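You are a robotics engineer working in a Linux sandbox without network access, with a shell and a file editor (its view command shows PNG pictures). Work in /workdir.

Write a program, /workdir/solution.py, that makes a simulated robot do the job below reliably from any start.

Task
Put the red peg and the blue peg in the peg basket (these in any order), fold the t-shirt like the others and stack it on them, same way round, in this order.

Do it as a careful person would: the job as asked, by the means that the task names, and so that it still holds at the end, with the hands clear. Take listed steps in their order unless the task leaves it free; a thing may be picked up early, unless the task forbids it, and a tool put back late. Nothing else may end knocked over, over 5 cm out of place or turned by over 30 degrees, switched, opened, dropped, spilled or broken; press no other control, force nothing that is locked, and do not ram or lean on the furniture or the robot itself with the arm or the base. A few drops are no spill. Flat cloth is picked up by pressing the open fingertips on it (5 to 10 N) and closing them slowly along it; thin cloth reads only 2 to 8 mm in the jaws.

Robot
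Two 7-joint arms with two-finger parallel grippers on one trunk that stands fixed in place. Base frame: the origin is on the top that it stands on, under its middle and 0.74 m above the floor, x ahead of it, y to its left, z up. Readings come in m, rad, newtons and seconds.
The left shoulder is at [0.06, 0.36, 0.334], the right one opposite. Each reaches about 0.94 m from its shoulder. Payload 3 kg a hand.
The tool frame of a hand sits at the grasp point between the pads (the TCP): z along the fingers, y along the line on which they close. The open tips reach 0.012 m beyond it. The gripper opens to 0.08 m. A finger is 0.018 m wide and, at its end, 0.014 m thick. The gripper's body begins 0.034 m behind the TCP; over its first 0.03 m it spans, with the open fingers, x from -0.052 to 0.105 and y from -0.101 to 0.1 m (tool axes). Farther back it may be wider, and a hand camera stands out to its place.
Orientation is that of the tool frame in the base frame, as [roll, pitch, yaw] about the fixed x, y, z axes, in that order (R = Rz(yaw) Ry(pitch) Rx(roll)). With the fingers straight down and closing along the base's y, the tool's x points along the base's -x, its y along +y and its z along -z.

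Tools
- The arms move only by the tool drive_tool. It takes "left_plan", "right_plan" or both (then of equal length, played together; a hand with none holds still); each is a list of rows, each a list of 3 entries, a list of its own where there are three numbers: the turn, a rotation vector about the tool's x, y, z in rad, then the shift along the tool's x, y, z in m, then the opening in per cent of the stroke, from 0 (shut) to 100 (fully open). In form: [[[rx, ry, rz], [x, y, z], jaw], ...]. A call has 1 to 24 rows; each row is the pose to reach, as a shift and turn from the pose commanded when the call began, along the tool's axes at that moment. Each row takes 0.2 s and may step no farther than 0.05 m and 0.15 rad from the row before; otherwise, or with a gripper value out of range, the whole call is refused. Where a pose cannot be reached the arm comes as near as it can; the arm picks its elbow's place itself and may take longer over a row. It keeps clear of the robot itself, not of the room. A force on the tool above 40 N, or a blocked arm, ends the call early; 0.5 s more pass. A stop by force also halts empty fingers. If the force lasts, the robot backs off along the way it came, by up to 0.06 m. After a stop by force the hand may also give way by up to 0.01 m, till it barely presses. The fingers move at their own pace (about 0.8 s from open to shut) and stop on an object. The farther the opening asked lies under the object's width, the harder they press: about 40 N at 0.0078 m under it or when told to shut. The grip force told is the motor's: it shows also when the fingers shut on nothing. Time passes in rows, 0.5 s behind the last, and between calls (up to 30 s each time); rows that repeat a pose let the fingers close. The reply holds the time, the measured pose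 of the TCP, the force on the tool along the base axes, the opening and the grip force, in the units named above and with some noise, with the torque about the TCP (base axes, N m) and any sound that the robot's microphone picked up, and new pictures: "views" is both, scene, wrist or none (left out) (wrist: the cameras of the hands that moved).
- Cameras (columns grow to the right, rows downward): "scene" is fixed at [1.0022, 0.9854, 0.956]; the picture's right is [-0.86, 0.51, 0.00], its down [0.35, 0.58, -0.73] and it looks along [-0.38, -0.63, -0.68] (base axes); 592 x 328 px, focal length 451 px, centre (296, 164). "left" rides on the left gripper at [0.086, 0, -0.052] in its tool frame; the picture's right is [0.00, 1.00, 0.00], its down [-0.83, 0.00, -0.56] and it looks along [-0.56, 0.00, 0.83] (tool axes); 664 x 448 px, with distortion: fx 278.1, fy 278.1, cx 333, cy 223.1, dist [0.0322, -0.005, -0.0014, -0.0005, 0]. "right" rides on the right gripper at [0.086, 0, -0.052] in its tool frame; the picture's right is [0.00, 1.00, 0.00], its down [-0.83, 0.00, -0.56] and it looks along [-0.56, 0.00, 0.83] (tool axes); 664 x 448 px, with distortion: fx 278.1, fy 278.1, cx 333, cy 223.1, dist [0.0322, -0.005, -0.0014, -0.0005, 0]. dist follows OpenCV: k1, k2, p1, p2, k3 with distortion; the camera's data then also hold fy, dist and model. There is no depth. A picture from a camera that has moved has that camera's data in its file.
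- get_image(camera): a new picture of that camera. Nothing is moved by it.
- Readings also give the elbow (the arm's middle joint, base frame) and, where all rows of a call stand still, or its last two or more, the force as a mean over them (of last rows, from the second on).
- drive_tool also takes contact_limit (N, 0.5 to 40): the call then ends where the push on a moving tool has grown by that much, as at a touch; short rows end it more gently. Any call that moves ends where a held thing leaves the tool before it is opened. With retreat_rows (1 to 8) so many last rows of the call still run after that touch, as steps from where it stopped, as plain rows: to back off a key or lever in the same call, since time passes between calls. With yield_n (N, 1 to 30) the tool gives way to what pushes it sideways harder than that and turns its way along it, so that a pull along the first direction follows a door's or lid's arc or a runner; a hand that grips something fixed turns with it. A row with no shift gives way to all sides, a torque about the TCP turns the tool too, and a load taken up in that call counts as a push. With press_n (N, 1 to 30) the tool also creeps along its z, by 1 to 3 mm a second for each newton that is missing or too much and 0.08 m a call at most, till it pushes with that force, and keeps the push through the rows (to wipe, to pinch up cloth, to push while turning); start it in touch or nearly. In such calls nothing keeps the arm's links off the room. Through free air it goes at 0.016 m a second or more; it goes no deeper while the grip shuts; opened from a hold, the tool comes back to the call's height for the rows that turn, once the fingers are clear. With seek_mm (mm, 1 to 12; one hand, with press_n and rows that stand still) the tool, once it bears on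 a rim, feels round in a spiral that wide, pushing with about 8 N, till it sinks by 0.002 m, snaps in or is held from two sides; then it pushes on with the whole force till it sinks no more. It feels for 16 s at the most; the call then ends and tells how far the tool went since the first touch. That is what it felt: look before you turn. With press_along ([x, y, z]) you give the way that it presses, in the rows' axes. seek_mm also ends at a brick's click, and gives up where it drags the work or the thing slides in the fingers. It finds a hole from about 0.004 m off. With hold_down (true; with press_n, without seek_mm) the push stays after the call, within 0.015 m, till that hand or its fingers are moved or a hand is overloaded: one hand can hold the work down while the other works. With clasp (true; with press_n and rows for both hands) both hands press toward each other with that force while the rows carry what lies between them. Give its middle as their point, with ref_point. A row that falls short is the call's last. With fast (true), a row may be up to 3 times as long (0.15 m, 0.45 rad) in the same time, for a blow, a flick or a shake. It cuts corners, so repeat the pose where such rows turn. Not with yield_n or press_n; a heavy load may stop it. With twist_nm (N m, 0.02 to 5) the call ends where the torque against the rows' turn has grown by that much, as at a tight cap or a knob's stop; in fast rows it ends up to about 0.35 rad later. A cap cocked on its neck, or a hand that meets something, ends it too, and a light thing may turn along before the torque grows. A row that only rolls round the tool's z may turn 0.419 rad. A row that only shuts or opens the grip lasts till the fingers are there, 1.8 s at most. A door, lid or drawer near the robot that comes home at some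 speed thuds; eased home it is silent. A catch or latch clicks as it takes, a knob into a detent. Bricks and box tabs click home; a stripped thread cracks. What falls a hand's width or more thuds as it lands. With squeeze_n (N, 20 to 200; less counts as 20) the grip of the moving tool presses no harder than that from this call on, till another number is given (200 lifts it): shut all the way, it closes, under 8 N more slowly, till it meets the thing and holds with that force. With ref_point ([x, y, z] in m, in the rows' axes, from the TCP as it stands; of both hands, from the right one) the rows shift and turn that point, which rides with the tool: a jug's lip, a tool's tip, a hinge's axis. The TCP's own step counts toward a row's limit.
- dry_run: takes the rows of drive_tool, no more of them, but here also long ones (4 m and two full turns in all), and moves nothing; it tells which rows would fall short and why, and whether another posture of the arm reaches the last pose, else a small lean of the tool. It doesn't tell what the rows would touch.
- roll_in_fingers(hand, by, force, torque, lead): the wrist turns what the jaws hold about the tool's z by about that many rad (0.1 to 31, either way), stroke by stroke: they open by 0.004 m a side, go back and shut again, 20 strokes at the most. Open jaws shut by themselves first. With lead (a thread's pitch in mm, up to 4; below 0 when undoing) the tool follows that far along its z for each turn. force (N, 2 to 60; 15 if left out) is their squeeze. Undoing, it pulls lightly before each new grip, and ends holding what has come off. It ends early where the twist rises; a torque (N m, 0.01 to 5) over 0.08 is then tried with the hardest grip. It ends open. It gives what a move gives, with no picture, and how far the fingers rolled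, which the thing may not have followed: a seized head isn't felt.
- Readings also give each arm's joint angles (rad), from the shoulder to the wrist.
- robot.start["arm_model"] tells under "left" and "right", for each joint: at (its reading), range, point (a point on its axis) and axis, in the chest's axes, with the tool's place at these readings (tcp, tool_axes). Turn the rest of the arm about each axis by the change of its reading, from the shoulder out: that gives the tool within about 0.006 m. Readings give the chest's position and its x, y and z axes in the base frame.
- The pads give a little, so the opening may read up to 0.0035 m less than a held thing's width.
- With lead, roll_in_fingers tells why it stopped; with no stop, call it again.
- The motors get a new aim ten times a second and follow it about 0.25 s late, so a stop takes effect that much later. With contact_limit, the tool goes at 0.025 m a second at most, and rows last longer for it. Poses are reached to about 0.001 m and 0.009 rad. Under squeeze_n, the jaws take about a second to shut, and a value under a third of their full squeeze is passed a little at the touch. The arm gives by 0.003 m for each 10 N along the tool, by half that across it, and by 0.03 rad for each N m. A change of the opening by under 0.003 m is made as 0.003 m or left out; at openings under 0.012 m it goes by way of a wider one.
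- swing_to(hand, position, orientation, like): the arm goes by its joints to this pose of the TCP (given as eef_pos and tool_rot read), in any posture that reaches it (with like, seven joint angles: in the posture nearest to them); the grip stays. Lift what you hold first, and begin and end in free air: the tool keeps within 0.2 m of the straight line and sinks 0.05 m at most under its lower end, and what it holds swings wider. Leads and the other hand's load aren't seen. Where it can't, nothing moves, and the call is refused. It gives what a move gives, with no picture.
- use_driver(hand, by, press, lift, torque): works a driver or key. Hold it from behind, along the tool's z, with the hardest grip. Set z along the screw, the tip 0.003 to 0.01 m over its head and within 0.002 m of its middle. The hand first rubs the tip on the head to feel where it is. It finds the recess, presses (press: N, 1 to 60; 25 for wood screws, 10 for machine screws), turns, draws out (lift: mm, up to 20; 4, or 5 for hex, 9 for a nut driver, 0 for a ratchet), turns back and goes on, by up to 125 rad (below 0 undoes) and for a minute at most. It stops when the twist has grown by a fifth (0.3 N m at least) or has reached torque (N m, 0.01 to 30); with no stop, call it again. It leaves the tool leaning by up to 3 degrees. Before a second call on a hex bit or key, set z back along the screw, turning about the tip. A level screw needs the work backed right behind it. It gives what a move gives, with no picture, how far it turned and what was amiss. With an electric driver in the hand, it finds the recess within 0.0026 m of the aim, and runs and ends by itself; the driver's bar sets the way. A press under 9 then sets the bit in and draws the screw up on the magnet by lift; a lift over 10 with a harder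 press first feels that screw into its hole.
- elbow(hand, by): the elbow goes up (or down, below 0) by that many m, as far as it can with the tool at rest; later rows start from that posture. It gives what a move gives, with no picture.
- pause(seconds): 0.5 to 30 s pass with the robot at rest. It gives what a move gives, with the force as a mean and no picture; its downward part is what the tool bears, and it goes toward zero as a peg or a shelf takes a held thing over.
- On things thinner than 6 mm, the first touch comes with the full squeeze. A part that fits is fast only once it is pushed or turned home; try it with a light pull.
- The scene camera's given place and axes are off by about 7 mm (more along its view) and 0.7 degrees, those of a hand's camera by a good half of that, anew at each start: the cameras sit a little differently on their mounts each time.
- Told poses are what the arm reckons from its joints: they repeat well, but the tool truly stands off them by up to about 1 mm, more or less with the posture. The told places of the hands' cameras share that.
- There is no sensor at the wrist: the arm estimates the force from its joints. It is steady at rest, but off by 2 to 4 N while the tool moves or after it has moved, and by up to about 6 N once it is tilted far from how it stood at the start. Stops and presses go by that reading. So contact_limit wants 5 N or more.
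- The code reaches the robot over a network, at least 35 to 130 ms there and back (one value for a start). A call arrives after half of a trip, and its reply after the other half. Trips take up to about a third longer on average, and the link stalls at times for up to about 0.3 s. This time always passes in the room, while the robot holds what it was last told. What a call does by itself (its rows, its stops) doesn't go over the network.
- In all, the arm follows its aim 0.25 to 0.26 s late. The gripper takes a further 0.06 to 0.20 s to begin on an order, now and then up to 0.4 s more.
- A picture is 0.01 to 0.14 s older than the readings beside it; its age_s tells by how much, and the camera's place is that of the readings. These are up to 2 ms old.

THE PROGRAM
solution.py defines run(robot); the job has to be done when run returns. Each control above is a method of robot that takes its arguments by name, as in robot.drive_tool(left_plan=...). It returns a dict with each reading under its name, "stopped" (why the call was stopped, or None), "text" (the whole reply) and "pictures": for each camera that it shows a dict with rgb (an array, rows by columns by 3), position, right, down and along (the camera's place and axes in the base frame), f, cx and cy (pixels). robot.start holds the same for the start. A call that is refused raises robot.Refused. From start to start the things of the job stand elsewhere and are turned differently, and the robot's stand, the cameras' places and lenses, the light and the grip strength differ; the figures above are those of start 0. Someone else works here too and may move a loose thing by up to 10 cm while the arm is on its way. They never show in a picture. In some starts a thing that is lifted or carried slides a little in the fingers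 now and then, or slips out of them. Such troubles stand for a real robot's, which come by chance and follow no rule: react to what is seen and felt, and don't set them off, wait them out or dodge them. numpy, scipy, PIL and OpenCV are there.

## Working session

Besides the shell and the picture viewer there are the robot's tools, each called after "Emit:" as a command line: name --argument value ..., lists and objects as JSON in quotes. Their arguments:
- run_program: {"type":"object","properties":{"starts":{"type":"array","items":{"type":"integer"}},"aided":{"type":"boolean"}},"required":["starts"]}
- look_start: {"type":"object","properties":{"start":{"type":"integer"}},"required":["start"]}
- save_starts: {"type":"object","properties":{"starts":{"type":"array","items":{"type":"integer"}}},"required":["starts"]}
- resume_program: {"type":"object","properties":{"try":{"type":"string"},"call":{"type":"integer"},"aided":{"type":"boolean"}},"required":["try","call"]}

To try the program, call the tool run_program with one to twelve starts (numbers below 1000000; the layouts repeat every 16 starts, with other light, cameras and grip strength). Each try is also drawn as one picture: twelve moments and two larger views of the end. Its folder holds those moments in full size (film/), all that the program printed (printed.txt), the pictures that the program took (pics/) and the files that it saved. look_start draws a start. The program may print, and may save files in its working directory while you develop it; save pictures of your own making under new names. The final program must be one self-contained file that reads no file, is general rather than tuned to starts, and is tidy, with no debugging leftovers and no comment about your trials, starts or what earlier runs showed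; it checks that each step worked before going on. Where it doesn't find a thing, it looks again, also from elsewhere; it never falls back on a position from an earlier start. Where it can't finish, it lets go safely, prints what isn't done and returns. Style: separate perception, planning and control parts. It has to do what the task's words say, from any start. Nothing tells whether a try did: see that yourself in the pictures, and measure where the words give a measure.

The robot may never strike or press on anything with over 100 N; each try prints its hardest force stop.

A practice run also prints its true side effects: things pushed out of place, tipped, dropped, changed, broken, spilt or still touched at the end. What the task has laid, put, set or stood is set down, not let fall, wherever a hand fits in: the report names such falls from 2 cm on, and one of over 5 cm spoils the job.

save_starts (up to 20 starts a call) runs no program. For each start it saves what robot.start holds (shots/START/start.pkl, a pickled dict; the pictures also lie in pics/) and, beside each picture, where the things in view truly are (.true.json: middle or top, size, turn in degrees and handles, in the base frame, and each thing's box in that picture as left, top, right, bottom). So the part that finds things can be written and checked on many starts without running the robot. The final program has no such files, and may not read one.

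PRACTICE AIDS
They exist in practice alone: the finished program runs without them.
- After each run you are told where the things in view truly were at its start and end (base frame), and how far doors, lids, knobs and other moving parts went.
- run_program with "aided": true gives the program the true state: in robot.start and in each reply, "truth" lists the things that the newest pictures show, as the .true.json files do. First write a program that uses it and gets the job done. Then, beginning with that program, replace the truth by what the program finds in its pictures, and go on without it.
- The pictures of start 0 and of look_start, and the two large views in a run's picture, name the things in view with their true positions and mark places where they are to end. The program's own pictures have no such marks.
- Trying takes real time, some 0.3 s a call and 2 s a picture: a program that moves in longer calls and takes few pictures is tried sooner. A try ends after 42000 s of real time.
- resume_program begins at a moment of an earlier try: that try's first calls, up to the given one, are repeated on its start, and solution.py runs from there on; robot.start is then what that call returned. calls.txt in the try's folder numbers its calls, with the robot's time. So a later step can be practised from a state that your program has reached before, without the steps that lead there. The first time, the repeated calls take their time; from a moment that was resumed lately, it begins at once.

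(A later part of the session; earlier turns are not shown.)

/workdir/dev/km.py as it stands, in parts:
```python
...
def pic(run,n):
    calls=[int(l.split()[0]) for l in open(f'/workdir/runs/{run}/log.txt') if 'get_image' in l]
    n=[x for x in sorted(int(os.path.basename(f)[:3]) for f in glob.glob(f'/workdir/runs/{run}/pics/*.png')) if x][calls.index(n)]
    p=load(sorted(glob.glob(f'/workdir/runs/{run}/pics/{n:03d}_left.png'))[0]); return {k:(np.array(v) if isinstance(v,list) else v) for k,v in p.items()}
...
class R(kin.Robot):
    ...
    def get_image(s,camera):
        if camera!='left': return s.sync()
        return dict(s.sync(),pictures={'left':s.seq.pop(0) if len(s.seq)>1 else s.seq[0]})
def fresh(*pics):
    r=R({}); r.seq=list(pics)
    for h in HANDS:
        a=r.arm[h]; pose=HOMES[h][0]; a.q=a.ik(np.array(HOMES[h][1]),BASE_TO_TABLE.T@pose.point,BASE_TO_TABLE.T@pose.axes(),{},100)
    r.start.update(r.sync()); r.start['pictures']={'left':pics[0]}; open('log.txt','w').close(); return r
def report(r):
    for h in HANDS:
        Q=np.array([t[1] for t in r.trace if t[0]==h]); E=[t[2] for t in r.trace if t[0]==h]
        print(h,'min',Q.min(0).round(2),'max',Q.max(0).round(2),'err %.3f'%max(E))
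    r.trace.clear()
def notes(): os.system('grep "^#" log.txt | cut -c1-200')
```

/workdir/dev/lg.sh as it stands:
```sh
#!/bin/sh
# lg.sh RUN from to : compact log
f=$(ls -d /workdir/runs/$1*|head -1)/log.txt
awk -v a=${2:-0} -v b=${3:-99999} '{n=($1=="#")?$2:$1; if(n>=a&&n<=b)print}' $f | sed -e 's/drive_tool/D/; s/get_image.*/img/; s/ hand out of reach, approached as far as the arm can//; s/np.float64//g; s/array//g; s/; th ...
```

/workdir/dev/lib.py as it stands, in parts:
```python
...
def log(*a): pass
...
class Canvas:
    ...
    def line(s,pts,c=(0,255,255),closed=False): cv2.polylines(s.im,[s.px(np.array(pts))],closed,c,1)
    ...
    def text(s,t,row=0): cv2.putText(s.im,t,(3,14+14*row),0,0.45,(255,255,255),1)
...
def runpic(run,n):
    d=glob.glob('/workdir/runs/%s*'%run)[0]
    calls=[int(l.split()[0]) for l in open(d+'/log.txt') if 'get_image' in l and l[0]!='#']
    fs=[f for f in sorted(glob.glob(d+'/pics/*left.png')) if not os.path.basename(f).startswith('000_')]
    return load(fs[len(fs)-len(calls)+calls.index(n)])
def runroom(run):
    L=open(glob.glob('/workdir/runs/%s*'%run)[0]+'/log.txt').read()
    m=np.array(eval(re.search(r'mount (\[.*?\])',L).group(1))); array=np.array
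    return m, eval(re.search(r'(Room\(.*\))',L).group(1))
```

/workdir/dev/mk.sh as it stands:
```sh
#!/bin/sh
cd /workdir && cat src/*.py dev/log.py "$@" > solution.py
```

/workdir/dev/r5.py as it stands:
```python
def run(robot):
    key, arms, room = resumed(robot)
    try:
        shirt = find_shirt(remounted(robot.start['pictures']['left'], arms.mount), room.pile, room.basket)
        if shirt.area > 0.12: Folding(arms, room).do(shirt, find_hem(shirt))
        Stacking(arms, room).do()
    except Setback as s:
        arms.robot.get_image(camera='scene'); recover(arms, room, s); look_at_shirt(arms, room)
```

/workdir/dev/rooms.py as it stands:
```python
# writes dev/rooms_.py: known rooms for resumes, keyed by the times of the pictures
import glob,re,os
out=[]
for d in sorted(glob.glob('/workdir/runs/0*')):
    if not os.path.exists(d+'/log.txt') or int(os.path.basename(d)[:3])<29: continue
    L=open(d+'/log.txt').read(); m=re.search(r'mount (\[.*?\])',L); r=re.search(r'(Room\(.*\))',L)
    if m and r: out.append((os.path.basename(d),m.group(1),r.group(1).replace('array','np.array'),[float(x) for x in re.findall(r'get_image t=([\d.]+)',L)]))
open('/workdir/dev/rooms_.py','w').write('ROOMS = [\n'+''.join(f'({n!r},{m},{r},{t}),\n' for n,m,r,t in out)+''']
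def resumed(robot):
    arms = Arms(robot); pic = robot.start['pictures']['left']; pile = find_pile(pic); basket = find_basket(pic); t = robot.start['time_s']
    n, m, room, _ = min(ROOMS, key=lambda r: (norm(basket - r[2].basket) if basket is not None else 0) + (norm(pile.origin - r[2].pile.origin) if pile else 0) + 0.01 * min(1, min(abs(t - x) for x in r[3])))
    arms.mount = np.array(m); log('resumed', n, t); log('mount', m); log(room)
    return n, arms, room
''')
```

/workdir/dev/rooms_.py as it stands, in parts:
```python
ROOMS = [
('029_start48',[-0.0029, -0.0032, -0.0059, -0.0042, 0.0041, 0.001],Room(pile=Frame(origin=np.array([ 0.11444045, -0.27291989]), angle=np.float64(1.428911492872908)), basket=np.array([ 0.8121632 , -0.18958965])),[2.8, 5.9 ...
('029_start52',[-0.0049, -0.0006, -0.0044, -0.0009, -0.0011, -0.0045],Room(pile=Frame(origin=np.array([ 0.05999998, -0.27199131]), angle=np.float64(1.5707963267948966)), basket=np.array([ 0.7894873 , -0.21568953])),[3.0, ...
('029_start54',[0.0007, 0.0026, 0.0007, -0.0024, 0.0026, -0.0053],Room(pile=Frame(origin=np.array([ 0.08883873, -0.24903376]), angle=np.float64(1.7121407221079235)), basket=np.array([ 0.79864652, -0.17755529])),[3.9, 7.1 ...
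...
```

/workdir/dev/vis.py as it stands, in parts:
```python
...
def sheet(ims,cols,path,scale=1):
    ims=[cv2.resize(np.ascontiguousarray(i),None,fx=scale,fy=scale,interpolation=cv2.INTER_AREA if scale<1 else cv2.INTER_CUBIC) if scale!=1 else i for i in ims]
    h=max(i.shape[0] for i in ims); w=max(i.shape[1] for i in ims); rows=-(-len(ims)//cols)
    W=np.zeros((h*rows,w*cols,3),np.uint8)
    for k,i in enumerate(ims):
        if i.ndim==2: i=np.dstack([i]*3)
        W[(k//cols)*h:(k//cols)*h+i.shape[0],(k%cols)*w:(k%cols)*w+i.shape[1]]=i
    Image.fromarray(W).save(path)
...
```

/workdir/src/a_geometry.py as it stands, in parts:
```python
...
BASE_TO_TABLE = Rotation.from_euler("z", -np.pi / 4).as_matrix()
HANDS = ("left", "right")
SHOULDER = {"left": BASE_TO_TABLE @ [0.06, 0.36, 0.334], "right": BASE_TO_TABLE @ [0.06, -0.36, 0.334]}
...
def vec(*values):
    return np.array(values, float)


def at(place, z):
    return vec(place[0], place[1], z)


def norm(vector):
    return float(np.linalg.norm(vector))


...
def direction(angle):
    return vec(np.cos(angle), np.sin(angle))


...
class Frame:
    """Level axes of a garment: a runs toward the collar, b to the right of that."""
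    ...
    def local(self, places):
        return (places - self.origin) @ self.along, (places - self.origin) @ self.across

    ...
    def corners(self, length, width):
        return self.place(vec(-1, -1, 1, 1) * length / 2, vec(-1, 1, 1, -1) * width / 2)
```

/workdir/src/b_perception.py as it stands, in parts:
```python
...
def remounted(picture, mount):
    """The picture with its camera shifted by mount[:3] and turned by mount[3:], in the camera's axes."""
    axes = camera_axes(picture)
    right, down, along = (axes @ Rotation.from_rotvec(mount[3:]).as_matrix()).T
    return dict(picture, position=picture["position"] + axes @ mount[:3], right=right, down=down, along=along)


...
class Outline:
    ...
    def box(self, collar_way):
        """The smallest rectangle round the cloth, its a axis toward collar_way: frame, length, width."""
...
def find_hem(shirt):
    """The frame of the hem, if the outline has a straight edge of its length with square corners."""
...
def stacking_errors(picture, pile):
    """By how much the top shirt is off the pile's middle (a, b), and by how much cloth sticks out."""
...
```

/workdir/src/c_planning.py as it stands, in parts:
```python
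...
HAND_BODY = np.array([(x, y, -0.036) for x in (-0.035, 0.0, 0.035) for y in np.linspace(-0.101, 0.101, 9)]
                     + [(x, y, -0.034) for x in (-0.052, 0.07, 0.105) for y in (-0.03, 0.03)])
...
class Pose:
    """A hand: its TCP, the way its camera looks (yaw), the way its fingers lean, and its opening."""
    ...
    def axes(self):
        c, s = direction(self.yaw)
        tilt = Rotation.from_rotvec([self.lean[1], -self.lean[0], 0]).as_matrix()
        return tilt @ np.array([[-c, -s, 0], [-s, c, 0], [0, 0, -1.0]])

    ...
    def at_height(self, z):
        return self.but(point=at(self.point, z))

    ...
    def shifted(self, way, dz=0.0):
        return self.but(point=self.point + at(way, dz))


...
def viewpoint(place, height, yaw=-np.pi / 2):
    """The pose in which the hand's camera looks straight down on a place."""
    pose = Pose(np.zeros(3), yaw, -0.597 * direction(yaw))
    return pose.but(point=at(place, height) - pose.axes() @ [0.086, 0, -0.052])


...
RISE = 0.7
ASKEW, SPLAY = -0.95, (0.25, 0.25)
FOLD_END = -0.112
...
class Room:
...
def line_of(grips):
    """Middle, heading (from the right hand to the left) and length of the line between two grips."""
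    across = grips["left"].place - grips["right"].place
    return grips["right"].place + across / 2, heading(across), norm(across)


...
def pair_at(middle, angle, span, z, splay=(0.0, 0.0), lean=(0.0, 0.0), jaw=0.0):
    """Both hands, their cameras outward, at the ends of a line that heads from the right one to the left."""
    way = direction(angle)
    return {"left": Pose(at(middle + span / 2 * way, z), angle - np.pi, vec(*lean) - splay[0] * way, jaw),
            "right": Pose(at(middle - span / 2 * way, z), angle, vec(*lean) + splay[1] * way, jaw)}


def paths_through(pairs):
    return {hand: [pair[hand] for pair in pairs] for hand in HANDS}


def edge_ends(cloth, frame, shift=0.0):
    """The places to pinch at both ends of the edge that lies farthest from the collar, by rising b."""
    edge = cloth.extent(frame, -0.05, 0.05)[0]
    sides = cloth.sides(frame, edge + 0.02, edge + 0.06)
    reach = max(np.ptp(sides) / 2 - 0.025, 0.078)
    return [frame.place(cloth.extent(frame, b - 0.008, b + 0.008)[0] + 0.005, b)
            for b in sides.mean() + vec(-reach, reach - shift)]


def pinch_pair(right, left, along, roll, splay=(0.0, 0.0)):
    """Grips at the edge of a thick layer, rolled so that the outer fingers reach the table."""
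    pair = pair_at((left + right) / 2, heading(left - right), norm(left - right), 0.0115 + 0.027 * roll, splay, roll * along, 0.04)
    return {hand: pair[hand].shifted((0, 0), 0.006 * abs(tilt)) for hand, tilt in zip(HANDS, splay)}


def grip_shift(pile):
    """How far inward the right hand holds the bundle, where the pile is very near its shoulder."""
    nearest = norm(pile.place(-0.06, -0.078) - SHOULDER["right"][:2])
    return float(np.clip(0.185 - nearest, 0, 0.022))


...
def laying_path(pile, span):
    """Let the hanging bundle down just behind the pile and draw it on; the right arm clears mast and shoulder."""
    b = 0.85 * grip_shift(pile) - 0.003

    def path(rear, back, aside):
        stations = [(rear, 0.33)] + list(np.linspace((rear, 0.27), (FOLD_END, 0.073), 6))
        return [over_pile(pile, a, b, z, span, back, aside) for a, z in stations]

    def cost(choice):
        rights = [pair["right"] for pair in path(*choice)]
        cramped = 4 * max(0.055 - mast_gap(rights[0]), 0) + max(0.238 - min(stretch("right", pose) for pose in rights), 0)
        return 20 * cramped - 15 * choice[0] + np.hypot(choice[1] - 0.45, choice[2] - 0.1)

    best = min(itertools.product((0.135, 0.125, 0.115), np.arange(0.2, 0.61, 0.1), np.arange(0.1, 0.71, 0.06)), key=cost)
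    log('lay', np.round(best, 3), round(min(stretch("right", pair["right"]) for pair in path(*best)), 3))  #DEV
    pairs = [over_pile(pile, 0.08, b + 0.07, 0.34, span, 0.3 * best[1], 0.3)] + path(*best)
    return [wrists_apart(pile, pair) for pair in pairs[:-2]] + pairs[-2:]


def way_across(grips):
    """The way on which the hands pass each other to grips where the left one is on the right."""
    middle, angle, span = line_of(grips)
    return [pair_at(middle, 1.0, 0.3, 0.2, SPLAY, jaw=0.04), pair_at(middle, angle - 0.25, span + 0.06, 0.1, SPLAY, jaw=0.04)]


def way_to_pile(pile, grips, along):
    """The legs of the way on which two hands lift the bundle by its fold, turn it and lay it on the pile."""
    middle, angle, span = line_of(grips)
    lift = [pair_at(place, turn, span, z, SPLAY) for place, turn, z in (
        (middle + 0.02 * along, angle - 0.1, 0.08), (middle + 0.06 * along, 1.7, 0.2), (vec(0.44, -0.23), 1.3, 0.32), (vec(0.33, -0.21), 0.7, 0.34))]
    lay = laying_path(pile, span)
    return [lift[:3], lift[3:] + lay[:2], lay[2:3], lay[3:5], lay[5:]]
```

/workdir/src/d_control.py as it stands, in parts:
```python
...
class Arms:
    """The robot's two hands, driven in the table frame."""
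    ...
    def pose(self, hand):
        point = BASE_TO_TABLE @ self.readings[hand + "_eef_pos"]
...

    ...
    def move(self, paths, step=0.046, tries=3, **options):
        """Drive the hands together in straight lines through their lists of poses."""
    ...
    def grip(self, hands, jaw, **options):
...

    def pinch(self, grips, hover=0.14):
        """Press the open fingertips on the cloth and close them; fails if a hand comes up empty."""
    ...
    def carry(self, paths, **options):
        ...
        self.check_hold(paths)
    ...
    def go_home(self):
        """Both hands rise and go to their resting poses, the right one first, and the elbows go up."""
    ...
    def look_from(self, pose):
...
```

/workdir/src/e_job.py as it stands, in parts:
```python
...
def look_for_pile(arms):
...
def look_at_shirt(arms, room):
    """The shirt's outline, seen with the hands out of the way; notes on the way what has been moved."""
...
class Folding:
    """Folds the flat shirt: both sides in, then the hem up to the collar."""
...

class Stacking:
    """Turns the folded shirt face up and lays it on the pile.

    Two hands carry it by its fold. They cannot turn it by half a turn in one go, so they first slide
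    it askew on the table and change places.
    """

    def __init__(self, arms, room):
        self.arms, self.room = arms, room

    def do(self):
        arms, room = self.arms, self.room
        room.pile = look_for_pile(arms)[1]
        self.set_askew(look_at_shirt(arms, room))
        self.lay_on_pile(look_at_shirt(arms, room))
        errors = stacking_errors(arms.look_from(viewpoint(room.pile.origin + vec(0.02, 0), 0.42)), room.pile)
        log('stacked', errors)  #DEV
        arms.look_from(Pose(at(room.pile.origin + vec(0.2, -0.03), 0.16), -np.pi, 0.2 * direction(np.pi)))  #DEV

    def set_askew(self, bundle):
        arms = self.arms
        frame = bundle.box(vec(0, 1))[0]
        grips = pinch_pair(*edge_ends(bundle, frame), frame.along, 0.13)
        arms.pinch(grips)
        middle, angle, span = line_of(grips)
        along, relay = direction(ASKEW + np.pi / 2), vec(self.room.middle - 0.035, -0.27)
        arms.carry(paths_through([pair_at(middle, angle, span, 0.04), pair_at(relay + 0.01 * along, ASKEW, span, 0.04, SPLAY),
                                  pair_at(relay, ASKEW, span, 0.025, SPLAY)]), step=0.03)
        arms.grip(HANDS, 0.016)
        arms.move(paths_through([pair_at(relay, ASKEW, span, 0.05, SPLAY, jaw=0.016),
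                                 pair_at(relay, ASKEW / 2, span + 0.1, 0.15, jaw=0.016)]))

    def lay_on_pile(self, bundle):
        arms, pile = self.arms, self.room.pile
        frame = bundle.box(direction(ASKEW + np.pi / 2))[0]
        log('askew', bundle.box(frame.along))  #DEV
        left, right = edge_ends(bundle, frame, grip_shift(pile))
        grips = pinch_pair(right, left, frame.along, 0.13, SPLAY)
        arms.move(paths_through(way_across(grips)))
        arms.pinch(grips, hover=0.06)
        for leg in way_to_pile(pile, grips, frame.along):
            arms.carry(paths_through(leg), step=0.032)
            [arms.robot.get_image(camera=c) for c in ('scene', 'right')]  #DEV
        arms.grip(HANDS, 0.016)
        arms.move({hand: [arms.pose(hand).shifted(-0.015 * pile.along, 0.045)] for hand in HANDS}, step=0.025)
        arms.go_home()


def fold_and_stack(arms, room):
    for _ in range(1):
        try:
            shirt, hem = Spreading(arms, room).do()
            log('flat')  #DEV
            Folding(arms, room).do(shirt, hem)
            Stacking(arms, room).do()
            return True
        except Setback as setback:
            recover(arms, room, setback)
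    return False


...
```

```bash
cd /workdir; grep "^#\|STOP" runs/033_start58/log.txt | sed 's/np.float64//g; s/array//g' | cut -c1-200; cat > dev/fs.py <<'EOF'
exec(open('/workdir/dev/lib.py').read())
# fs.py RUN[:from] ... : fold sequence + lay + stack of a run in one sheet
out=[]
for arg in sys.argv[1:]:
    r,a=(arg.split(':')+['0'])[:2]; d=glob.glob('/workdir/runs/%s*'%r)[0]; m,room=runroom(r)
    calls=[int(l.split()[0]) for l in open(d+'/log.txt') if 'get_image' in l and l[0]!='#']
    L=open(d+'/log.txt').read(); flat=re.findall(r'# (\d+) flat',L); a=int(a) or (int(flat[0])+1 if flat else 0)
    row=[]
    for n in calls:
        p=remounted(runpic(r,n),m); e=BASE_TO_TABLE@p['position']
        if n<a: continue
        if abs(e[0]-0.46)<0.03 and e[2]>0.5:
            c=Canvas(p,box=(0.22,0.72,-0.5,0.04),res=0.0022); c.text(f"{r}@{n}"); row.append(c.im)
        elif e[2]>0.3 and norm(e[:2]-room.pile.origin)<0.06 and re.search(r'# %d stacked'%n,L):
            o=room.pile.origin; c=Canvas(p,box=(o[0]-0.17,o[0]+0.17,o[1]-0.18,o[1]+0.18),res=0.0015,z=0.066); c.line(room.pile.corners(0.228,0.19),closed=True); c.text(f"@{n}"); row.append(c.im)
        elif e[2]<0.3: row.append(cv2.resize(p['rgb'][60:400,150:520],None,fx=0.62,fy=0.62))
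    if os.environ.get('LAY'):
        fs=[f for f in sorted(glob.glob(d+'/pics/*.png')) if not os.path.basename(f).startswith('000')]
        row+=[cv2.resize(np.array(Image.open(f).convert('RGB'))[60:448,170:500],None,fx=0.62,fy=0.62) for f in fs if 'right' in f][-5:]
    out+=row
sheet(out,int(os.environ.get('COLS',6)),'/workdir/view/a.png')
EOF
LAY=1 COLS=5 python3 dev/fs.py 033_start58
```

```text
# 0 resumed 029_start58 258.0
# 0 mount [-0.0021, 0.004, 0.0102, -0.0114, 0.0042, -0.0008]
# 0 Room(pile=Frame(origin=([-0.00185397, -0.24326378]), angle=(1.54433369346527)), basket=([ 0.80206953, -0.19938408]))
# 0 misfit 0.047 area 0.165 length 0.544 None
# 0 edges [0.175, 0.177, 0.217]
# 0 side 1 left cuff [0.324 0.217] ((-1.43), ([0., 0.]))
# 11 edges [0.142, 0.085, 0.081]
# 11 side 1 left corner [0.059 0.155] ((-1.56), ([0., 0.]))
# 21 edges [0.09, 0.089, 0.081]
# 21 edges [0.172, 0.171, 0.207]
# 21 side -1 left cuff [ 0.325 -0.206] ((-1.56), ([0., 0.]))
# 21 side -1 right corner [ 0.031 -0.172] ((1.59), ([-0.,  0.]))
# 34 edges [0.09, 0.089, 0.093]
# 47 bundle (Frame(origin=([ 0.43317553, -0.22238769]), angle=(1.6107750977067319)), (0.23934158415525636), (0.18487332567754486)) 0.949
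# 65 askew (Frame(origin=([ 0.47480404, -0.20966396]), angle=(0.7612287780824887)), (0.23253334127780723), (0.18850643578023796))
# 72 lay [0.115 0.6   0.7  ] 0.226
# 83 stacked (([ 0.00831789, -0.00136061]), (0.03999637770195458))
```

View /workdir/view/a.png

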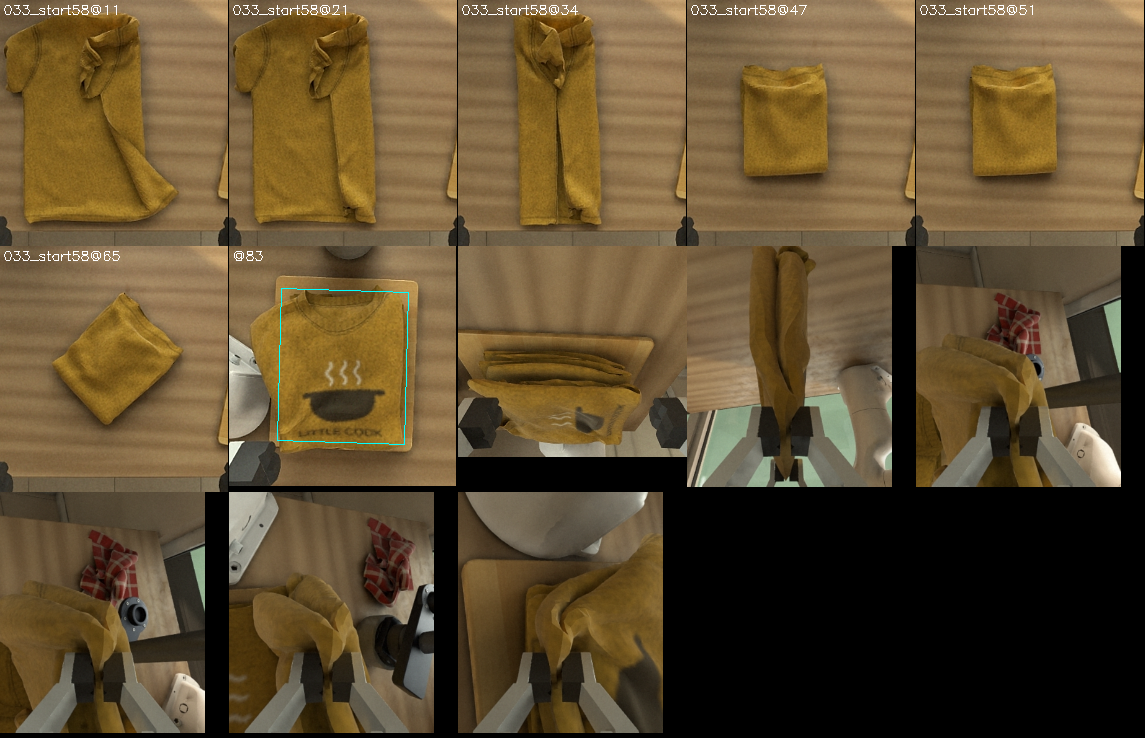

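```bash
cd /workdir; cat dev/r4.py; sh dev/lg.sh 033_start58 51 83 230 | sed 's/F\[[^]]*\]//g' | grep -v img; grep -h " lay " runs/032*/log.txt; grep -n "48 N\|stop" runs/033_start58/calls.txt | head -3
```

```text
def gaps(arms):
    out = []
    for h in HANDS:
        p = arms.pose(h); pts = [SHOULDER[h][:2], (BASE_TO_TABLE @ arms.readings[h + '_elbow'])[:2], (p.point - 0.21 * p.axes()[:, 2])[:2]]
        arm = min(norm(a + (b - a) * t) for a, b in zip(pts, pts[1:]) for t in np.linspace(0, 1, 20))
        out.append((round(arm, 2), round(np.linalg.norm((p.point + HAND_BODY @ p.axes().T)[:, :2], axis=1).min(), 3)))
    return out
def run(robot):
    arms = Arms(robot); arms.go_home()
    relay = vec(0.395, -0.286); along = direction(ASKEW + np.pi / 2 + 0.13); angle = ASKEW + np.pi + 0.13
    for u, v, deg in ((-.002,-.243,88),(.038,-.259,63),(.131,-.261,81),(.105,-.274,104),(.093,-.249,84),(.061,-.272,90),(.068,-.245,65),(.104,-.245,97),(.12,-.269,67),(.06,-.24,105),(.0,-.28,75),(.0,-.27,105)):
        pile = Frame(vec(u, v), np.radians(deg)); span = 0.156 - grip_shift(pile) * 2 / 3
        grips = pair_at(relay, angle, span, 0.022, SPLAY, 0.13 * along)
        worst = [9, 9, 9, 9]; notes = []
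        try:
            arms.move(paths_through(way_across(grips) + [pair_at(relay, angle, span, 0.06, SPLAY), grips]))
            if 'short' in arms.readings['text']: notes.append('SHORT')
            for leg in way_to_pile(pile, grips, along):
                arms.move(paths_through(leg), step=0.032)
                notes.append('/'.join(f"{arms.readings[h + '_joint angles'][2]:.1f}" for h in HANDS))
                if 'short' in arms.readings['text']: notes.append('SHORT')
                worst = np.minimum(worst, np.ravel(gaps(arms)))
            notes.append('end ' + str([np.round(arms.readings[h + '_joint angles'], 1)[:4].tolist() for h in HANDS]))
            arms.move({h: [arms.pose(h).shifted(-0.015 * pile.along, 0.045)] for h in HANDS})
        except Setback as s: notes.append('FAIL ' + str(s)[:70])
        print(u, v, deg, 'mast', np.array(worst).tolist(), ' '.join(notes).replace(', ', ','))
        n = _count[0]; arms.go_home(); print('home', _count[0] - n); arms.swing_home('left'); arms.swing_home('right')
52 D t=355.7 l:[0.515,-0.33,0.046] y-3.08 o40.0  q[0.1,0.6,0.3,2.0,-0.3,0.7,-1.7] r:[0.358,-0.338,0.044] y0.06 o40.5  q[0.6,0.6,0.1,2.1,0.1,0.5,-0.3]
53 D t=356.9 l:[0.515,-0.329,0.027] y-3.08 o40.0  q[0.1,0.7,0.3,2.0,-0.3,0.7,-1.7] r:[0.359,-0.337,0.028] y0.06 o40.5  q[0.6,0.6,0.1,2.1,0.1,0.5,-0.3]
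54 D t=357.6 l:[0.515,-0.329,0.022] y-3.08 o40.0  q[0.2,0.7,0.3,1.9,-0.3,0.7,-1.6] r:[0.358,-0.338,0.022] y0.05 o40.5  q[0.6,0.6,0.1,2.1,0.1,0.4,-0.3]
55 D t=358.4 l:[0.515,-0.329,0.019] y-3.08 o40.0  q[0.2,0.7,0.3,2.0,-0.4,0.7,-1.6] r:[0.36,-0.339,0.019] y0.06 o40.5  q[0.6,0.6,0.1,2.1,0.1,0.5,-0.3]
56 D t=359.1 l:[0.515,-0.329,0.017] y-3.08 o40.0  q[0.2,0.7,0.3,1.9,-0.4,0.7,-1.6] r:[0.36,-0.338,0.017] y0.06 o40.5  q[0.6,0.6,0.1,2.1,0.1,0.4,-0.3]
57 D t=360.3 l:[0.515,-0.329,0.019] y-3.09 o5.3  q[0.2,0.7,0.3,1.9,-0.3,0.7,-1.6] r:[0.36,-0.338,0.019] y0.05 o5.3  q[0.6,0.6,0.1,2.1,0.1,0.4,-0.3]
58 D t=364.0 l:[0.46,-0.333,0.021] y-4.08 o5.1  q[-0.5,1.1,1.0,1.8,-1.0,1.1,-2.3] r:[0.369,-0.207,0.023] y-0.94 o5.1  q[1.4,0.7,-0.4,2.1,0.1,0.3,1.2]
59 D t=366.4 l:[0.46,-0.333,0.022] y-4.08 o16.1  q[-0.5,1.1,1.0,1.9,-1.0,1.1,-2.3] r:[0.369,-0.207,0.025] y-0.94 o16.1  q[1.4,0.7,-0.4,2.1,0.1,0.3,1.2]
60 D t=368.3 l:[0.53,-0.329,0.147] y-3.62 o16.1  q[-0.7,0.8,1.2,2.0,-0.9,1.0,-1.9] r:[0.301,-0.211,0.145] y-0.47 o16.1  q[1.2,0.2,-0.3,2.3,0.1,0.6,0.6]
61 D t=372.4 l:[0.53,-0.329,0.201] y-3.62 o16.1  q[-0.8,0.8,1.3,2.0,-0.9,1.1,-1.9] r:[0.029,-0.659,0.299] y-0.79 o79.8  q[0.6,-0.4,-0.8,2.5,-0.4,1.0,0.1]
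62 swing_to t=375.4 l:[0.46,-0.312,0.459] y-1.57 o16.1  q[0.4,0.4,0.2,1.1,-0.2,2.2,-0.2] r:[0.029,-0.659,0.299] y-0.79 o79.8  q[0.6,-0.4,-0.8,2.5,-0.4,1.0,0.1]
63 D t=377.0 l:[0.46,-0.312,0.459] y-1.57 o79.8  q[0.4,0.4,0.2,1.1,-0.2,2.2,-0.2] r:[0.029,-0.659,0.299] y-0.79 o79.8  q[0.6,-0.4,-0.8,2.5,-0.4,1.0,0.1]
64 swing_to t=378.9 l:[0.46,-0.312,0.459] y-1.57 o79.8  q[0.4,0.4,0.2,1.1,-0.2,2.2,-0.2] r:[0.03,-0.66,0.3] y-0.79 o79.8  q[-0.1,-0.3,-0.1,2.5,-0.0,1.0,-0.2]
# 65 askew (Frame(origin=([ 0.47480404, -0.20966396]), angle=(0.7612287780824887)), (0.23253334127780723), (0.18850643578023796))
66 D t=384.5 l:[0.346,-0.192,0.101] y-1.10 o39.8  q[0.4,0.1,0.1,2.7,-1.0,0.1,1.2] r:[0.434,-0.362,0.1] y2.05 o39.8  q[0.4,0.7,0.2,1.7,0.1,0.9,-2.2]
67 D t=386.2 l:[0.346,-0.227,0.046] y-0.85 o39.8  q[0.6,0.3,0.1,2.5,-1.1,0.3,1.6] r:[0.436,-0.328,0.047] y2.29 o39.8  q[0.4,0.8,0.3,1.7,0.0,0.8,-2.5]
68 D t=387.4 l:[0.346,-0.227,0.028] y-0.85 o39.8  q[0.6,0.4,0.0,2.5,-1.2,0.3,1.7] r:[0.435,-0.328,0.028] y2.29 o39.8  q[0.4,0.8,0.3,1.7,0.1,0.7,-2.5]
69 D t=388.2 l:[0.347,-0.227,0.024] y-0.85 o39.8  q[0.6,0.4,0.0,2.5,-1.2,0.3,1.7] r:[0.435,-0.328,0.024] y2.29 o39.8  q[0.4,0.8,0.3,1.7,0.1,0.7,-2.5]
70 D t=388.9 l:[0.346,-0.228,0.02] y-0.85 o39.8  q[0.6,0.4,0.0,2.5,-1.2,0.3,1.7] r:[0.435,-0.327,0.02] y2.30 o39.8  q[0.4,0.8,0.3,1.7,0.1,0.7,-2.5]
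71 D t=389.7 l:[0.346,-0.228,0.019] y-0.85 o39.6  q[0.6,0.4,0.0,2.5,-1.2,0.3,1.7] r:[0.435,-0.328,0.018] y2.30 o39.8  q[0.4,0.8,0.3,1.7,0.1,0.7,-2.5]
72 D t=391.0 l:[0.346,-0.228,0.019] y-0.86 o5.7  q[0.6,0.4,0.0,2.5,-1.2,0.3,1.7] r:[0.437,-0.328,0.021] y2.30 o5.7  q[0.4,0.8,0.3,1.7,0.1,0.7,-2.5]
# 72 lay [0.115 0.6   0.7  ] 0.226
73 D t=394.2 l:[0.46,-0.164,0.316] y-1.83 o5.3  q[0.3,-0.5,-0.0,2.7,0.2,0.8,-0.9] r:[0.423,-0.295,0.315] y1.30 o5.3  q[0.6,0.3,0.2,1.8,0.2,1.1,-1.5]
74 D t=398.7 l:[0.08,-0.12,0.33] y-3.15 o5.1  q[1.0,-0.3,-0.1,2.6,1.1,1.5,-1.9] r:[-0.05,-0.125,0.329] y-0.01 o4.8  q[0.8,-0.8,0.2,2.8,0.8,1.8,-0.0]
75 D t=399.8 l:[0.081,-0.125,0.27] y-3.14 o5.1  q[1.0,-0.1,-0.1,2.5,1.1,1.5,-2.0] r:[-0.052,-0.129,0.27] y-0.00 o4.8  q[0.8,-0.7,0.2,2.9,0.8,1.6,-0.1]
76 D t=401.2 l:[0.082,-0.203,0.19] y-3.14 o5.1  q[1.0,0.2,-0.1,2.4,1.3,1.2,-2.4] r:[-0.052,-0.219,0.191] y0.00 o4.8  q[0.6,-0.4,0.1,3.0,0.5,1.4,-0.4]
77 D t=404.8 l:[0.082,-0.355,0.074] y-3.15 o5.1  q[0.6,0.9,0.4,1.6,0.6,1.3,-1.8] r:[-0.054,-0.355,0.076] y0.00 o5.3  q[0.3,0.2,-0.1,2.8,0.2,1.1,-0.7]
78 D t=407.0 l:[0.08,-0.354,0.074] y-3.15 o16.1  q[0.6,0.9,0.4,1.6,0.6,1.3,-1.8] r:[-0.054,-0.354,0.078] y-0.00 o16.1  q[0.3,0.1,-0.1,2.8,0.2,1.1,-0.7]
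79 D t=407.9 l:[0.086,-0.371,0.12] y-3.14 o15.9  q[0.6,0.9,0.4,1.5,0.6,1.4,-1.7] r:[-0.054,-0.37,0.119] y0.00 o16.1  q[0.3,-0.0,-0.1,2.8,0.1,1.2,-0.7]
80 D t=411.6 l:[0.138,-0.363,0.186] y-2.91 o79.8  q[0.5,0.7,0.4,1.6,0.5,1.5,-1.4] r:[0.032,-0.66,0.299] y-0.78 o79.6  q[0.0,-0.3,-0.2,2.5,-0.1,1.0,-0.1]
81 D t=415.3 l:[0.459,-0.314,0.458] y-1.58 o79.8  q[0.5,0.4,0.0,1.1,-0.2,2.2,-0.3] r:[0.032,-0.66,0.299] y-0.78 o79.6  q[0.0,-0.3,-0.2,2.5,-0.1,1.0,-0.1]
82 D t=418.9 l:[0.047,-0.287,0.338] y-1.57 o79.8  q[1.0,0.4,0.2,1.5,0.2,1.8,0.4] r:[0.032,-0.66,0.299] y-0.78 o79.6  q[0.0,-0.3,-0.2,2.5,-0.1,1.0,-0.1] | left: row 11 (row 11: the arm would meet the other arm; s
# 83 stacked (([ 0.00831789, -0.00136061]), (0.03999637770195458))
# 185 lay [0.135 0.5   0.34 ] 0.237
# 179 lay [0.135 0.2   0.7  ] 0.228
# 248 lay [0.115 0.5   0.7  ] 0.227
```

```bash
cd /workdir && python3 - <<'EOF'
def sub(path, old, new, count=1):
    s=open(path).read(); assert old in s, (path, old); open(path,'w').write(s.replace(old,new,count))
A,B,C,D,E=['src/'+n for n in ('a_geometry.py','b_perception.py','c_planning.py','d_control.py','e_job.py')]
sub(C,'ASKEW, SPLAY = -0.95, (0.25, 0.25)','ASKEW, FACE_UP = -0.95, 0.45\nSPLAY, ASIDE = (0.25, 0.25), (0.3, -0.35)')
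sub(C,'0.185 - nearest, 0, 0.022','0.185 - nearest, 0, 0.012')
sub(C,'b = 0.85 * grip_shift(pile) - 0.003','b = 1.3 * grip_shift(pile) - 0.003')
sub(C,'vec(-reach, reach - shift)','vec(-reach + shift, reach + shift / 3)')
sub(C,'b = 1.3 * grip_shift(pile) - 0.003','b = 1.4 * grip_shift(pile) - 0.003')
s=open(C).read()
i=s.index('def way_to_pile')
s=s[:i]+'''def way_face_up(grips, along):
    """The way on which two hands lift the bundle by its fold, turn it and lay it down on its other side."""
    middle, angle, span = line_of(grips)
    start, onward = vec(0.39, -0.14), direction(FACE_UP - np.pi / 2)
    return [pair_at(place, turn, span, z, SPLAY) for place, turn, z in (
        (middle + 0.02 * along, angle - 0.1, 0.08), (middle + 0.06 * along, 1.7, 0.2), (vec(0.44, -0.23), 1.3, 0.32),
        (start, FACE_UP, 0.31), (start, FACE_UP, 0.27), (start + 0.26 * onward, FACE_UP, 0.028))]


def way_to_pile(pile, grips, along):
    """The legs of the way on which two hands lift the bundle by its fold and lay it on the pile."""
    middle, angle, span = line_of(grips)
    lift = [pair_at(place, angle, span, z, splay) for place, z, splay in (
        (middle + 0.02 * along, 0.08, (0.35, -0.1)), (middle + 0.08 * along, 0.22, (0.35, 0.0)), (vec(0.38, -0.28), 0.33, (0.35, 0.0)))]
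    lay = laying_path(pile, span)
    return [lift, lay[:2], lay[2:3], lay[3:5], lay[5:]]

'''
open(C,'w').write(s)
s=open(E).read()
i=s.index('class Stacking'); j=s.index('def fold_and_stack')
s=s[:i]+'''class Stacking:
    """Turns the folded shirt face up and lays it on the pile.

    Two hands carry it by its fold. They cannot turn it by half a turn in one go, so they first slide
    it askew and change places. Then they lay it face up and take it anew, leaning as they will have
    to over the pile, because a twisted grip opens the bundle.
    """

    def __init__(self, arms, room):
        self.arms, self.room = arms, room

    def do(self, bundle):
        arms, room = self.arms, self.room
        if bundle.print_place is None and bundle.box(vec(0.4, 1))[0].angle > 1.2:  #DEV
            self.set_askew(bundle)
            bundle = look_at_shirt(arms, room)
        if bundle.print_place is None:  #DEV
            self.turn_face_up(bundle)
        room.pile = look_for_pile(arms)[1]
        self.lay_on_pile(look_at_shirt(arms, room))
        errors = stacking_errors(arms.look_from(viewpoint(np.maximum(room.pile.origin, vec(0.09, -1)), 0.44)), room.pile)
        log('stacked', errors)  #DEV
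        arms.look_from(Pose(at(room.pile.origin + vec(0.2, -0.03), 0.16), -np.pi, 0.2 * direction(np.pi)))  #DEV

    def release(self, way):
        """Open both hands a little and lift them straight off the fold."""
        self.arms.grip(HANDS, 0.022)
        self.arms.move({hand: [self.arms.pose(hand).shifted(way, 0.05)] for hand in HANDS}, step=0.02)

    def set_askew(self, bundle):
        arms = self.arms
        frame = bundle.box(vec(0, 1))[0]
        grips = pinch_pair(*edge_ends(bundle, frame), frame.along, 0.13)
        arms.pinch(grips)
        middle, angle, span = line_of(grips)
        along, relay = direction(ASKEW + np.pi / 2), vec(0.42, -0.305)
        arms.carry(paths_through([pair_at(middle, angle, span, 0.04), pair_at(relay + 0.01 * along, ASKEW, span, 0.04, SPLAY),
                                  pair_at(relay, ASKEW, span, 0.025, SPLAY)]), step=0.03)
        self.release(-0.01 * along)
        arms.move(paths_through([pair_at(relay, ASKEW / 2, span + 0.1, 0.15, jaw=0.022)]))

    def turn_face_up(self, bundle):
        arms = self.arms
        frame = bundle.box(direction(ASKEW + np.pi / 2))[0]
        log('askew', bundle.box(frame.along))  #DEV
        left, right = edge_ends(bundle, frame)
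        grips = pinch_pair(right, left, frame.along, 0.13, SPLAY)
        arms.move(paths_through(way_across(grips)))
        arms.pinch(grips, hover=0.06)
        arms.carry(paths_through(way_face_up(grips, frame.along)), step=0.032)
        self.release(0.01 * direction(FACE_UP - np.pi / 2))

    def lay_on_pile(self, bundle):
        arms, pile = self.arms, self.room.pile
        frame = bundle.box(direction(FACE_UP + np.pi / 2))[0]
        log('face up', bundle.box(frame.along), bundle.print_place is not None and frame.local(bundle.print_place))  #DEV
        grips = pinch_pair(*edge_ends(bundle, frame, grip_shift(pile)), frame.along, 0.13, ASIDE)
        arms.pinch(grips)
        for leg in way_to_pile(pile, grips, frame.along):
            arms.carry(paths_through(leg), step=0.032)
            [arms.robot.get_image(camera=c) for c in ('right',)]  #DEV
        self.release(-0.015 * pile.along)
        arms.go_home()


'''+s[j:]
s=s.replace('''            Folding(arms, room).do(shirt, hem)
            Stacking(arms, room).do()
''','''            Stacking(arms, room).do(Folding(arms, room).do(shirt, hem))
''')
open(E,'w').write(s)
sub('dev/r5.py','''Folding(arms, room).do(shirt, find_hem(shirt))
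        Stacking(arms, room).do()''','''shirt = Folding(arms, room).do(shirt, find_hem(shirt))
        Stacking(arms, room).do(shirt)''')
EOF
cat > dev/r4.py <<'EOF'
def gaps(arms):
    out = []
    for h in HANDS:
        p = arms.pose(h); pts = [SHOULDER[h][:2], (BASE_TO_TABLE @ arms.readings[h + '_elbow'])[:2], (p.point - 0.21 * p.axes()[:, 2])[:2]]
        arm = min(norm(a + (b - a) * t) for a, b in zip(pts, pts[1:]) for t in np.linspace(0, 1, 20))
        out.append((round(arm, 2), round(np.linalg.norm((p.point + HAND_BODY @ p.axes().T)[:, :2], axis=1).min(), 3)))
    return out
def qs(arms): return '/'.join(','.join(f"{arms.readings[h + '_joint angles'][k]:.1f}" for k in (1, 2)) for h in HANDS) + ('SHORT' if 'short' in arms.readings['text'] else '')
def run(robot):
    arms = Arms(robot); arms.go_home()
    for m, turn in (((0.40, -0.32), 0.13), ((0.42, -0.33), 0.3), ((0.385, -0.3), 0.05)):
        relay = vec(*m); along = direction(ASKEW + np.pi / 2 + turn); angle = ASKEW + np.pi + turn; notes = []
        grips = pair_at(relay, angle, 0.156, 0.024, SPLAY, 0.13 * along)
        try:
            arms.move(paths_through(way_across(grips) + [pair_at(relay, angle, 0.156, 0.06, SPLAY), grips])); notes.append(qs(arms))
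            way = way_face_up(grips, along)
            for leg in (way[:3], way[3:5], way[5:]):
                arms.move(paths_through(leg), step=0.032); notes.append(qs(arms))
        except Setback as s: notes.append('FAIL ' + str(s)[:70])
        print(m, ' '.join(notes)); arms.go_home()
    for u, v, deg in ((-.002,-.243,88),(.038,-.259,63),(.018,-.255,104),(.131,-.261,81),(.105,-.274,104),(.061,-.272,90),(.068,-.245,65),(.104,-.245,97),(.12,-.269,67)):
        pile = Frame(vec(u, v), np.radians(deg)); span = 0.156 - grip_shift(pile) * 2 / 3; along = direction(FACE_UP + np.pi / 2)
        grips = pair_at(vec(0.507, -0.382), FACE_UP, span, 0.024, ASIDE, 0.13 * along)
        worst = [9, 9, 9, 9]; notes = []
        try:
            arms.move({h: [grips[h].at_height(0.14), grips[h]] for h in HANDS}); notes.append(qs(arms))
            for leg in way_to_pile(pile, grips, along):
                arms.move(paths_through(leg), step=0.032); notes.append(qs(arms))
                worst = np.minimum(worst, np.ravel(gaps(arms)))
            arms.move({h: [arms.pose(h).shifted(-0.015 * pile.along, 0.05)] for h in HANDS})
        except Setback as s: notes.append('FAIL ' + str(s)[:70])
        print(u, v, deg, 'mast', np.array(worst).tolist(), ' '.join(notes).replace(', ', ','))
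        arms.go_home()
EOF
sh dev/mk.sh dev/r4.py; cat > /tmp/t4.py <<'EOF'
exec(open('/workdir/dev/km.py').read())
r=fresh(pic('029_start52',115)); run(r); report(r); os.system('grep " lay " log.txt')
for sp in (SPLAY,ASIDE):
    g=pinch_pair(vec(0.4,-0.4),vec(0.556,-0.4),vec(0,1),0.13,sp)
    print([round((p.point+HAND_BODY@p.axes().T)[:,2].min(),3) for p in g.values()],[round(p.point[2],4) for p in g.values()],norm(g['left'].wrist-g['right'].wrist))
EOF
python3 /tmp/t4.py
```

```text
# 26 lay [0.115 0.6   0.7  ] 0.214
# 35 lay [0.135 0.2   0.7  ] 0.214
# 44 lay [0.135 0.5   0.64 ] 0.242
# 54 lay [0.135 0.4   0.34 ] 0.239
# 63 lay [0.135 0.5   0.28 ] 0.237
# 71 lay [0.135 0.4   0.58 ] 0.24
# 79 lay [0.135 0.3   0.7  ] 0.218
# 89 lay [0.135 0.6   0.34 ] 0.238
# 97 lay [0.135 0.4   0.52 ] 0.239
(0.4, -0.32) 0.5,-0.4/0.9,0.3 -0.5,-0.2/0.2,0.2 -0.6,-0.5/-0.0,0.3 0.8,-0.4/0.7,0.2
(0.42, -0.33) 0.5,-0.3/1.0,0.3 -0.5,-0.2/0.2,0.2 -0.6,-0.5/-0.0,0.3 0.8,-0.5/0.7,0.2
(0.385, -0.3) 0.4,-0.3/0.8,0.2 -0.5,-0.2/0.2,0.1 -0.5,-0.5/-0.0,0.2 0.8,-0.4/0.7,0.1
-0.002 -0.243 88 mast [0.26, 0.133, 0.24, 0.058] 0.8,0.2/1.0,0.1 -0.2,0.3/-0.1,0.2 -0.3,0.4/-0.8,0.2 -0.1,0.5/-0.7,0.2 0.1,0.5/-0.5,0.1 0.9,0.4/0.1,-0.1
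0.038 -0.259 63 mast [0.28, 0.247, 0.22, 0.071] 0.8,0.1/1.0,0.1 -0.2,0.2/-0.1,0.3 -0.1,0.3/-0.5,0.4 0.1,0.3/-0.4,0.4 0.4,0.3/-0.4,0.4 1.0,0.3/-0.0,0.2
0.018 -0.255 104 mast [0.27, 0.107, 0.2, 0.056] 0.8,-0.1/1.0,0.3 -0.2,-0.0/-0.1,0.6 -0.3,0.1/-0.8,0.5 -0.2,0.2/-0.8,0.5 0.1,0.1/-0.5,0.5 0.7,0.1/0.2,0.3
0.131 -0.261 81 mast [0.29, 0.244, 0.2, 0.079] 0.8,0.2/1.0,0.4 -0.2,0.3/-0.1,0.8 -0.3,0.4/-0.8,0.7 -0.1,0.5/-0.7,0.8 0.1,0.5/-0.5,0.7 0.8,0.4/0.0,0.6
0.105 -0.274 104 mast [0.27, 0.144, 0.24, 0.082] 0.8,0.1/1.0,0.3 -0.2,0.2/-0.1,0.5 -0.5,0.4/-0.9,0.3 -0.2,0.4/-0.8,0.4 -0.0,0.5/-0.5,0.3 0.7,0.3/0.1,0.2
0.061 -0.272 90 mast [0.28, 0.17, 0.21, 0.058] 0.8,0.1/1.0,0.4 -0.2,0.3/-0.1,0.7 -0.3,0.4/-0.8,0.5 -0.1,0.4/-0.8,0.6 0.1,0.4/-0.5,0.6 0.8,0.3/0.1,0.5
0.068 -0.245 65 mast [0.28, 0.246, 0.18, 0.057] 0.8,0.0/1.1,0.6 -0.2,0.1/-0.2,1.1 -0.1,0.2/-0.7,0.8 0.0,0.2/-0.7,1.0 0.3,0.3/-0.6,1.0 0.9,0.2/-0.0,1.1
0.104 -0.245 97 mast [0.3, 0.174, 0.23, 0.059] 0.8,-0.1/1.0,0.3 -0.2,-0.1/-0.1,0.5 -0.4,0.1/-0.8,0.4 -0.2,0.1/-0.7,0.4 0.0,0.1/-0.5,0.4 0.7,0.1/0.1,0.2
0.12 -0.269 67 mast [0.28, 0.283, 0.22, 0.088] 0.8,-0.1/1.0,0.4 -0.2,-0.0/-0.1,0.7 -0.2,0.0/-0.6,0.6 0.0,0.0/-0.5,0.7 0.2,0.1/-0.4,0.6 0.9,0.1/0.0,0.5
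left min [-0.05 -0.62 -0.69  1.13 -0.92  0.03 -2.52] max [1.09 0.95 0.54 2.82 1.45 2.17 1.48] err 0.000
right min [-1.02 -0.92 -0.3   1.28 -0.65  0.3  -2.68] max [0.83 1.08 1.09 3.03 1.03 1.96 0.4 ] err 0.000
[np.float64(0.019), np.float64(0.019)] [np.float64(0.0165), np.float64(0.0165)] 0.2596160058980298
[np.float64(0.014), np.float64(0.026)] [np.float64(0.0168), np.float64(0.0171)] 0.14611108324475977
```

```bash
cd /workdir && sed -i 's/np.arange(0.1, 0.71, 0.06)/np.arange(0.1, 0.77, 0.06)/' src/c_planning.py && python3 - <<'EOF'
s=open('dev/r4.py').read()
s=s.replace("    for u, v, deg in (","""    for sp, span in (((0.32, -0.45), 0.156), ((0.32, -0.55), 0.156), ((0.32, -0.5), 0.146)):
        grips = pair_at(vec(0.507, -0.382), FACE_UP, span, 0.03, sp, 0.13 * direction(FACE_UP + np.pi / 2))
        try: arms.move({h: [grips[h].at_height(0.14), grips[h]] for h in HANDS}); print(sp, span, qs(arms), [round(norm(arms.pose(h).point - grips[h].point), 4) for h in HANDS])
        except Setback as s: print(sp, span, 'FAIL', str(s)[:70])
        arms.go_home()
    for u, v, deg in (""")
open('dev/r4.py','w').write(s)
EOF
sh dev/mk.sh dev/r4.py
```

```text
(no output)
```

Emit:
resume_program --try "010_start10" --call 7

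```text
start 10: the program ran to its end; ended at 361 s after 121 calls; force stops 0; side effects: none; picture: runs/034_start10/film.png
truly, at the start (base frame, m): red peg middle [0.763, 0.289, 0.018], turned 29.0 degrees; peg basket top [0.708, 0.425, 0.015], turned -146.0 degrees; blue peg middle [0.813, 0.323, 0.018], turned 38.0 degrees; yellow t-shirt middle [0.446, 0.119, 0.035], its own corners (two of the hem, then the upper outer ends) [[0.5, 0.059, 0.002], [0.434, 0.1, 0.001], [0.504, 0.201, 0.001], [0.438, 0.025, 0.003]], the middle of its top edge [0.419, 0.221, 0.002], 17% lying open; peg basket middle [0.708, 0.425, 0.033], turned -146.0 degrees
truly, at the end (base frame, m): red peg middle [0.763, 0.289, 0.018], turned 29.0 degrees; peg basket top [0.708, 0.425, 0.015], turned -146.0 degrees; blue peg middle [0.813, 0.323, 0.018], turned 38.0 degrees; yellow t-shirt middle [0.521, 0.681, 0.034], its own corners (two of the hem, then the upper outer ends) [[0.563, 0.746, 0.002], [0.538, 0.69, 0.031], [0.459, 0.706, 0.001], [0.588, 0.682, 0.005]], the middle of its top edge [0.432, 0.657, 0.002], 15% lying open
(0.4, -0.32) 0.5,-0.3/0.9,0.3 -0.5,-0.1/0.2,0.2 -0.5,-0.4/-0.0,0.4 0.7,-0.3/0.7,0.2
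(0.42, -0.33) 0.5,-0.3/1.0,0.3 -0.6,-0.2/0.2,0.2 -0.5,-0.4/-0.0,0.3 0.8,-0.4/0.8,0.2
(0.385, -0.3) 0.4,-0.3/0.8,0.3 -0.5,-0.2/0.2,0.2 -0.6,-0.5/-0.0,0.3 0.8,-0.4/0.7,0.2
(0.32, -0.45) 0.156 1.1,0.9/1.1,0.2 [0.0017, 0.0024]
(0.32, -0.55) 0.156 1.3,1.1/1.2,0.2 [0.002, 0.002]
(0.32, -0.5) 0.146 1.3,1.1/1.1,0.2 [0.0027, 0.0026]
-0.002 -0.243 88 mast [0.22, 0.136, 0.24, 0.057] 0.9,0.6/1.0,0.2 -0.4,1.1/-0.1,0.4 -0.5,1.0/-0.8,0.3 -0.2,1.2/-0.7,0.3 0.4,1.2/-0.4,0.3 1.0,0.6/0.2,0.1
0.038 -0.259 63 mast [0.34, 0.249, 0.22, 0.073] 0.9,0.6/1.0,0.3 0.4,2.1/-0.1,0.5 0.4,1.8/-0.5,0.5 0.4,1.4/-0.4,0.5 0.7,1.1/-0.4,0.5 1.2,0.8/0.0,0.3
0.018 -0.255 104 mast [0.21, 0.107, 0.2, 0.055] 0.9,0.6/1.0,0.4 -0.4,1.1/-0.1,0.7 -0.6,1.0/-0.9,0.5 -0.4,1.1/-0.8,0.6 0.3,1.3/-0.5,0.6 0.8,0.7/0.2,0.4
0.131 -0.261 81 mast [0.25, 0.244, 0.19, 0.078] 0.9,0.5/1.0,0.4 -0.3,0.9/-0.1,0.8 -0.5,0.8/-0.8,0.7 -0.2,1.0/-0.7,0.8 0.2,1.0/-0.6,0.8 0.9,0.6/0.0,0.7
0.105 -0.274 104 mast [0.21, 0.143, 0.24, 0.082] 0.9,0.5/1.0,0.2 -0.3,0.9/-0.1,0.5 -0.7,0.8/-0.9,0.3 -0.3,1.1/-0.8,0.4 -0.1,1.4/-0.5,0.3 0.8,0.6/0.1,0.1
0.061 -0.272 90 mast [0.25, 0.17, 0.21, 0.057] 0.8,0.5/1.0,0.3 -0.3,0.8/-0.1,0.6 -0.4,0.7/-0.8,0.5 -0.1,0.8/-0.7,0.6 0.2,0.9/-0.5,0.5 0.9,0.5/0.1,0.4
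0.068 -0.245 65 mast [0.29, 0.248, 0.19, 0.06] 0.8,0.4/1.0,0.4 -0.3,0.8/-0.1,0.8 -0.2,0.8/-0.6,0.7 0.1,0.8/-0.5,0.8 0.4,0.9/-0.4,0.8 1.1,0.7/0.1,0.6
0.104 -0.245 97 mast [0.23, 0.173, 0.23, 0.058] 0.9,0.5/1.0,0.2 -0.3,0.9/-0.1,0.5 -0.6,0.8/-0.8,0.4 -0.3,1.0/-0.7,0.4 0.0,1.2/-0.4,0.3 0.9,0.7/0.1,0.1
0.12 -0.269 67 mast [0.28, 0.284, 0.22, 0.088] 0.9,0.5/1.0,0.3 -0.3,0.8/-0.1,0.6 -0.3,0.8/-0.6,0.6 0.0,0.9/-0.5,0.6 0.3,0.9/-0.4,0.6 1.0,0.6/0.0,0.4
```

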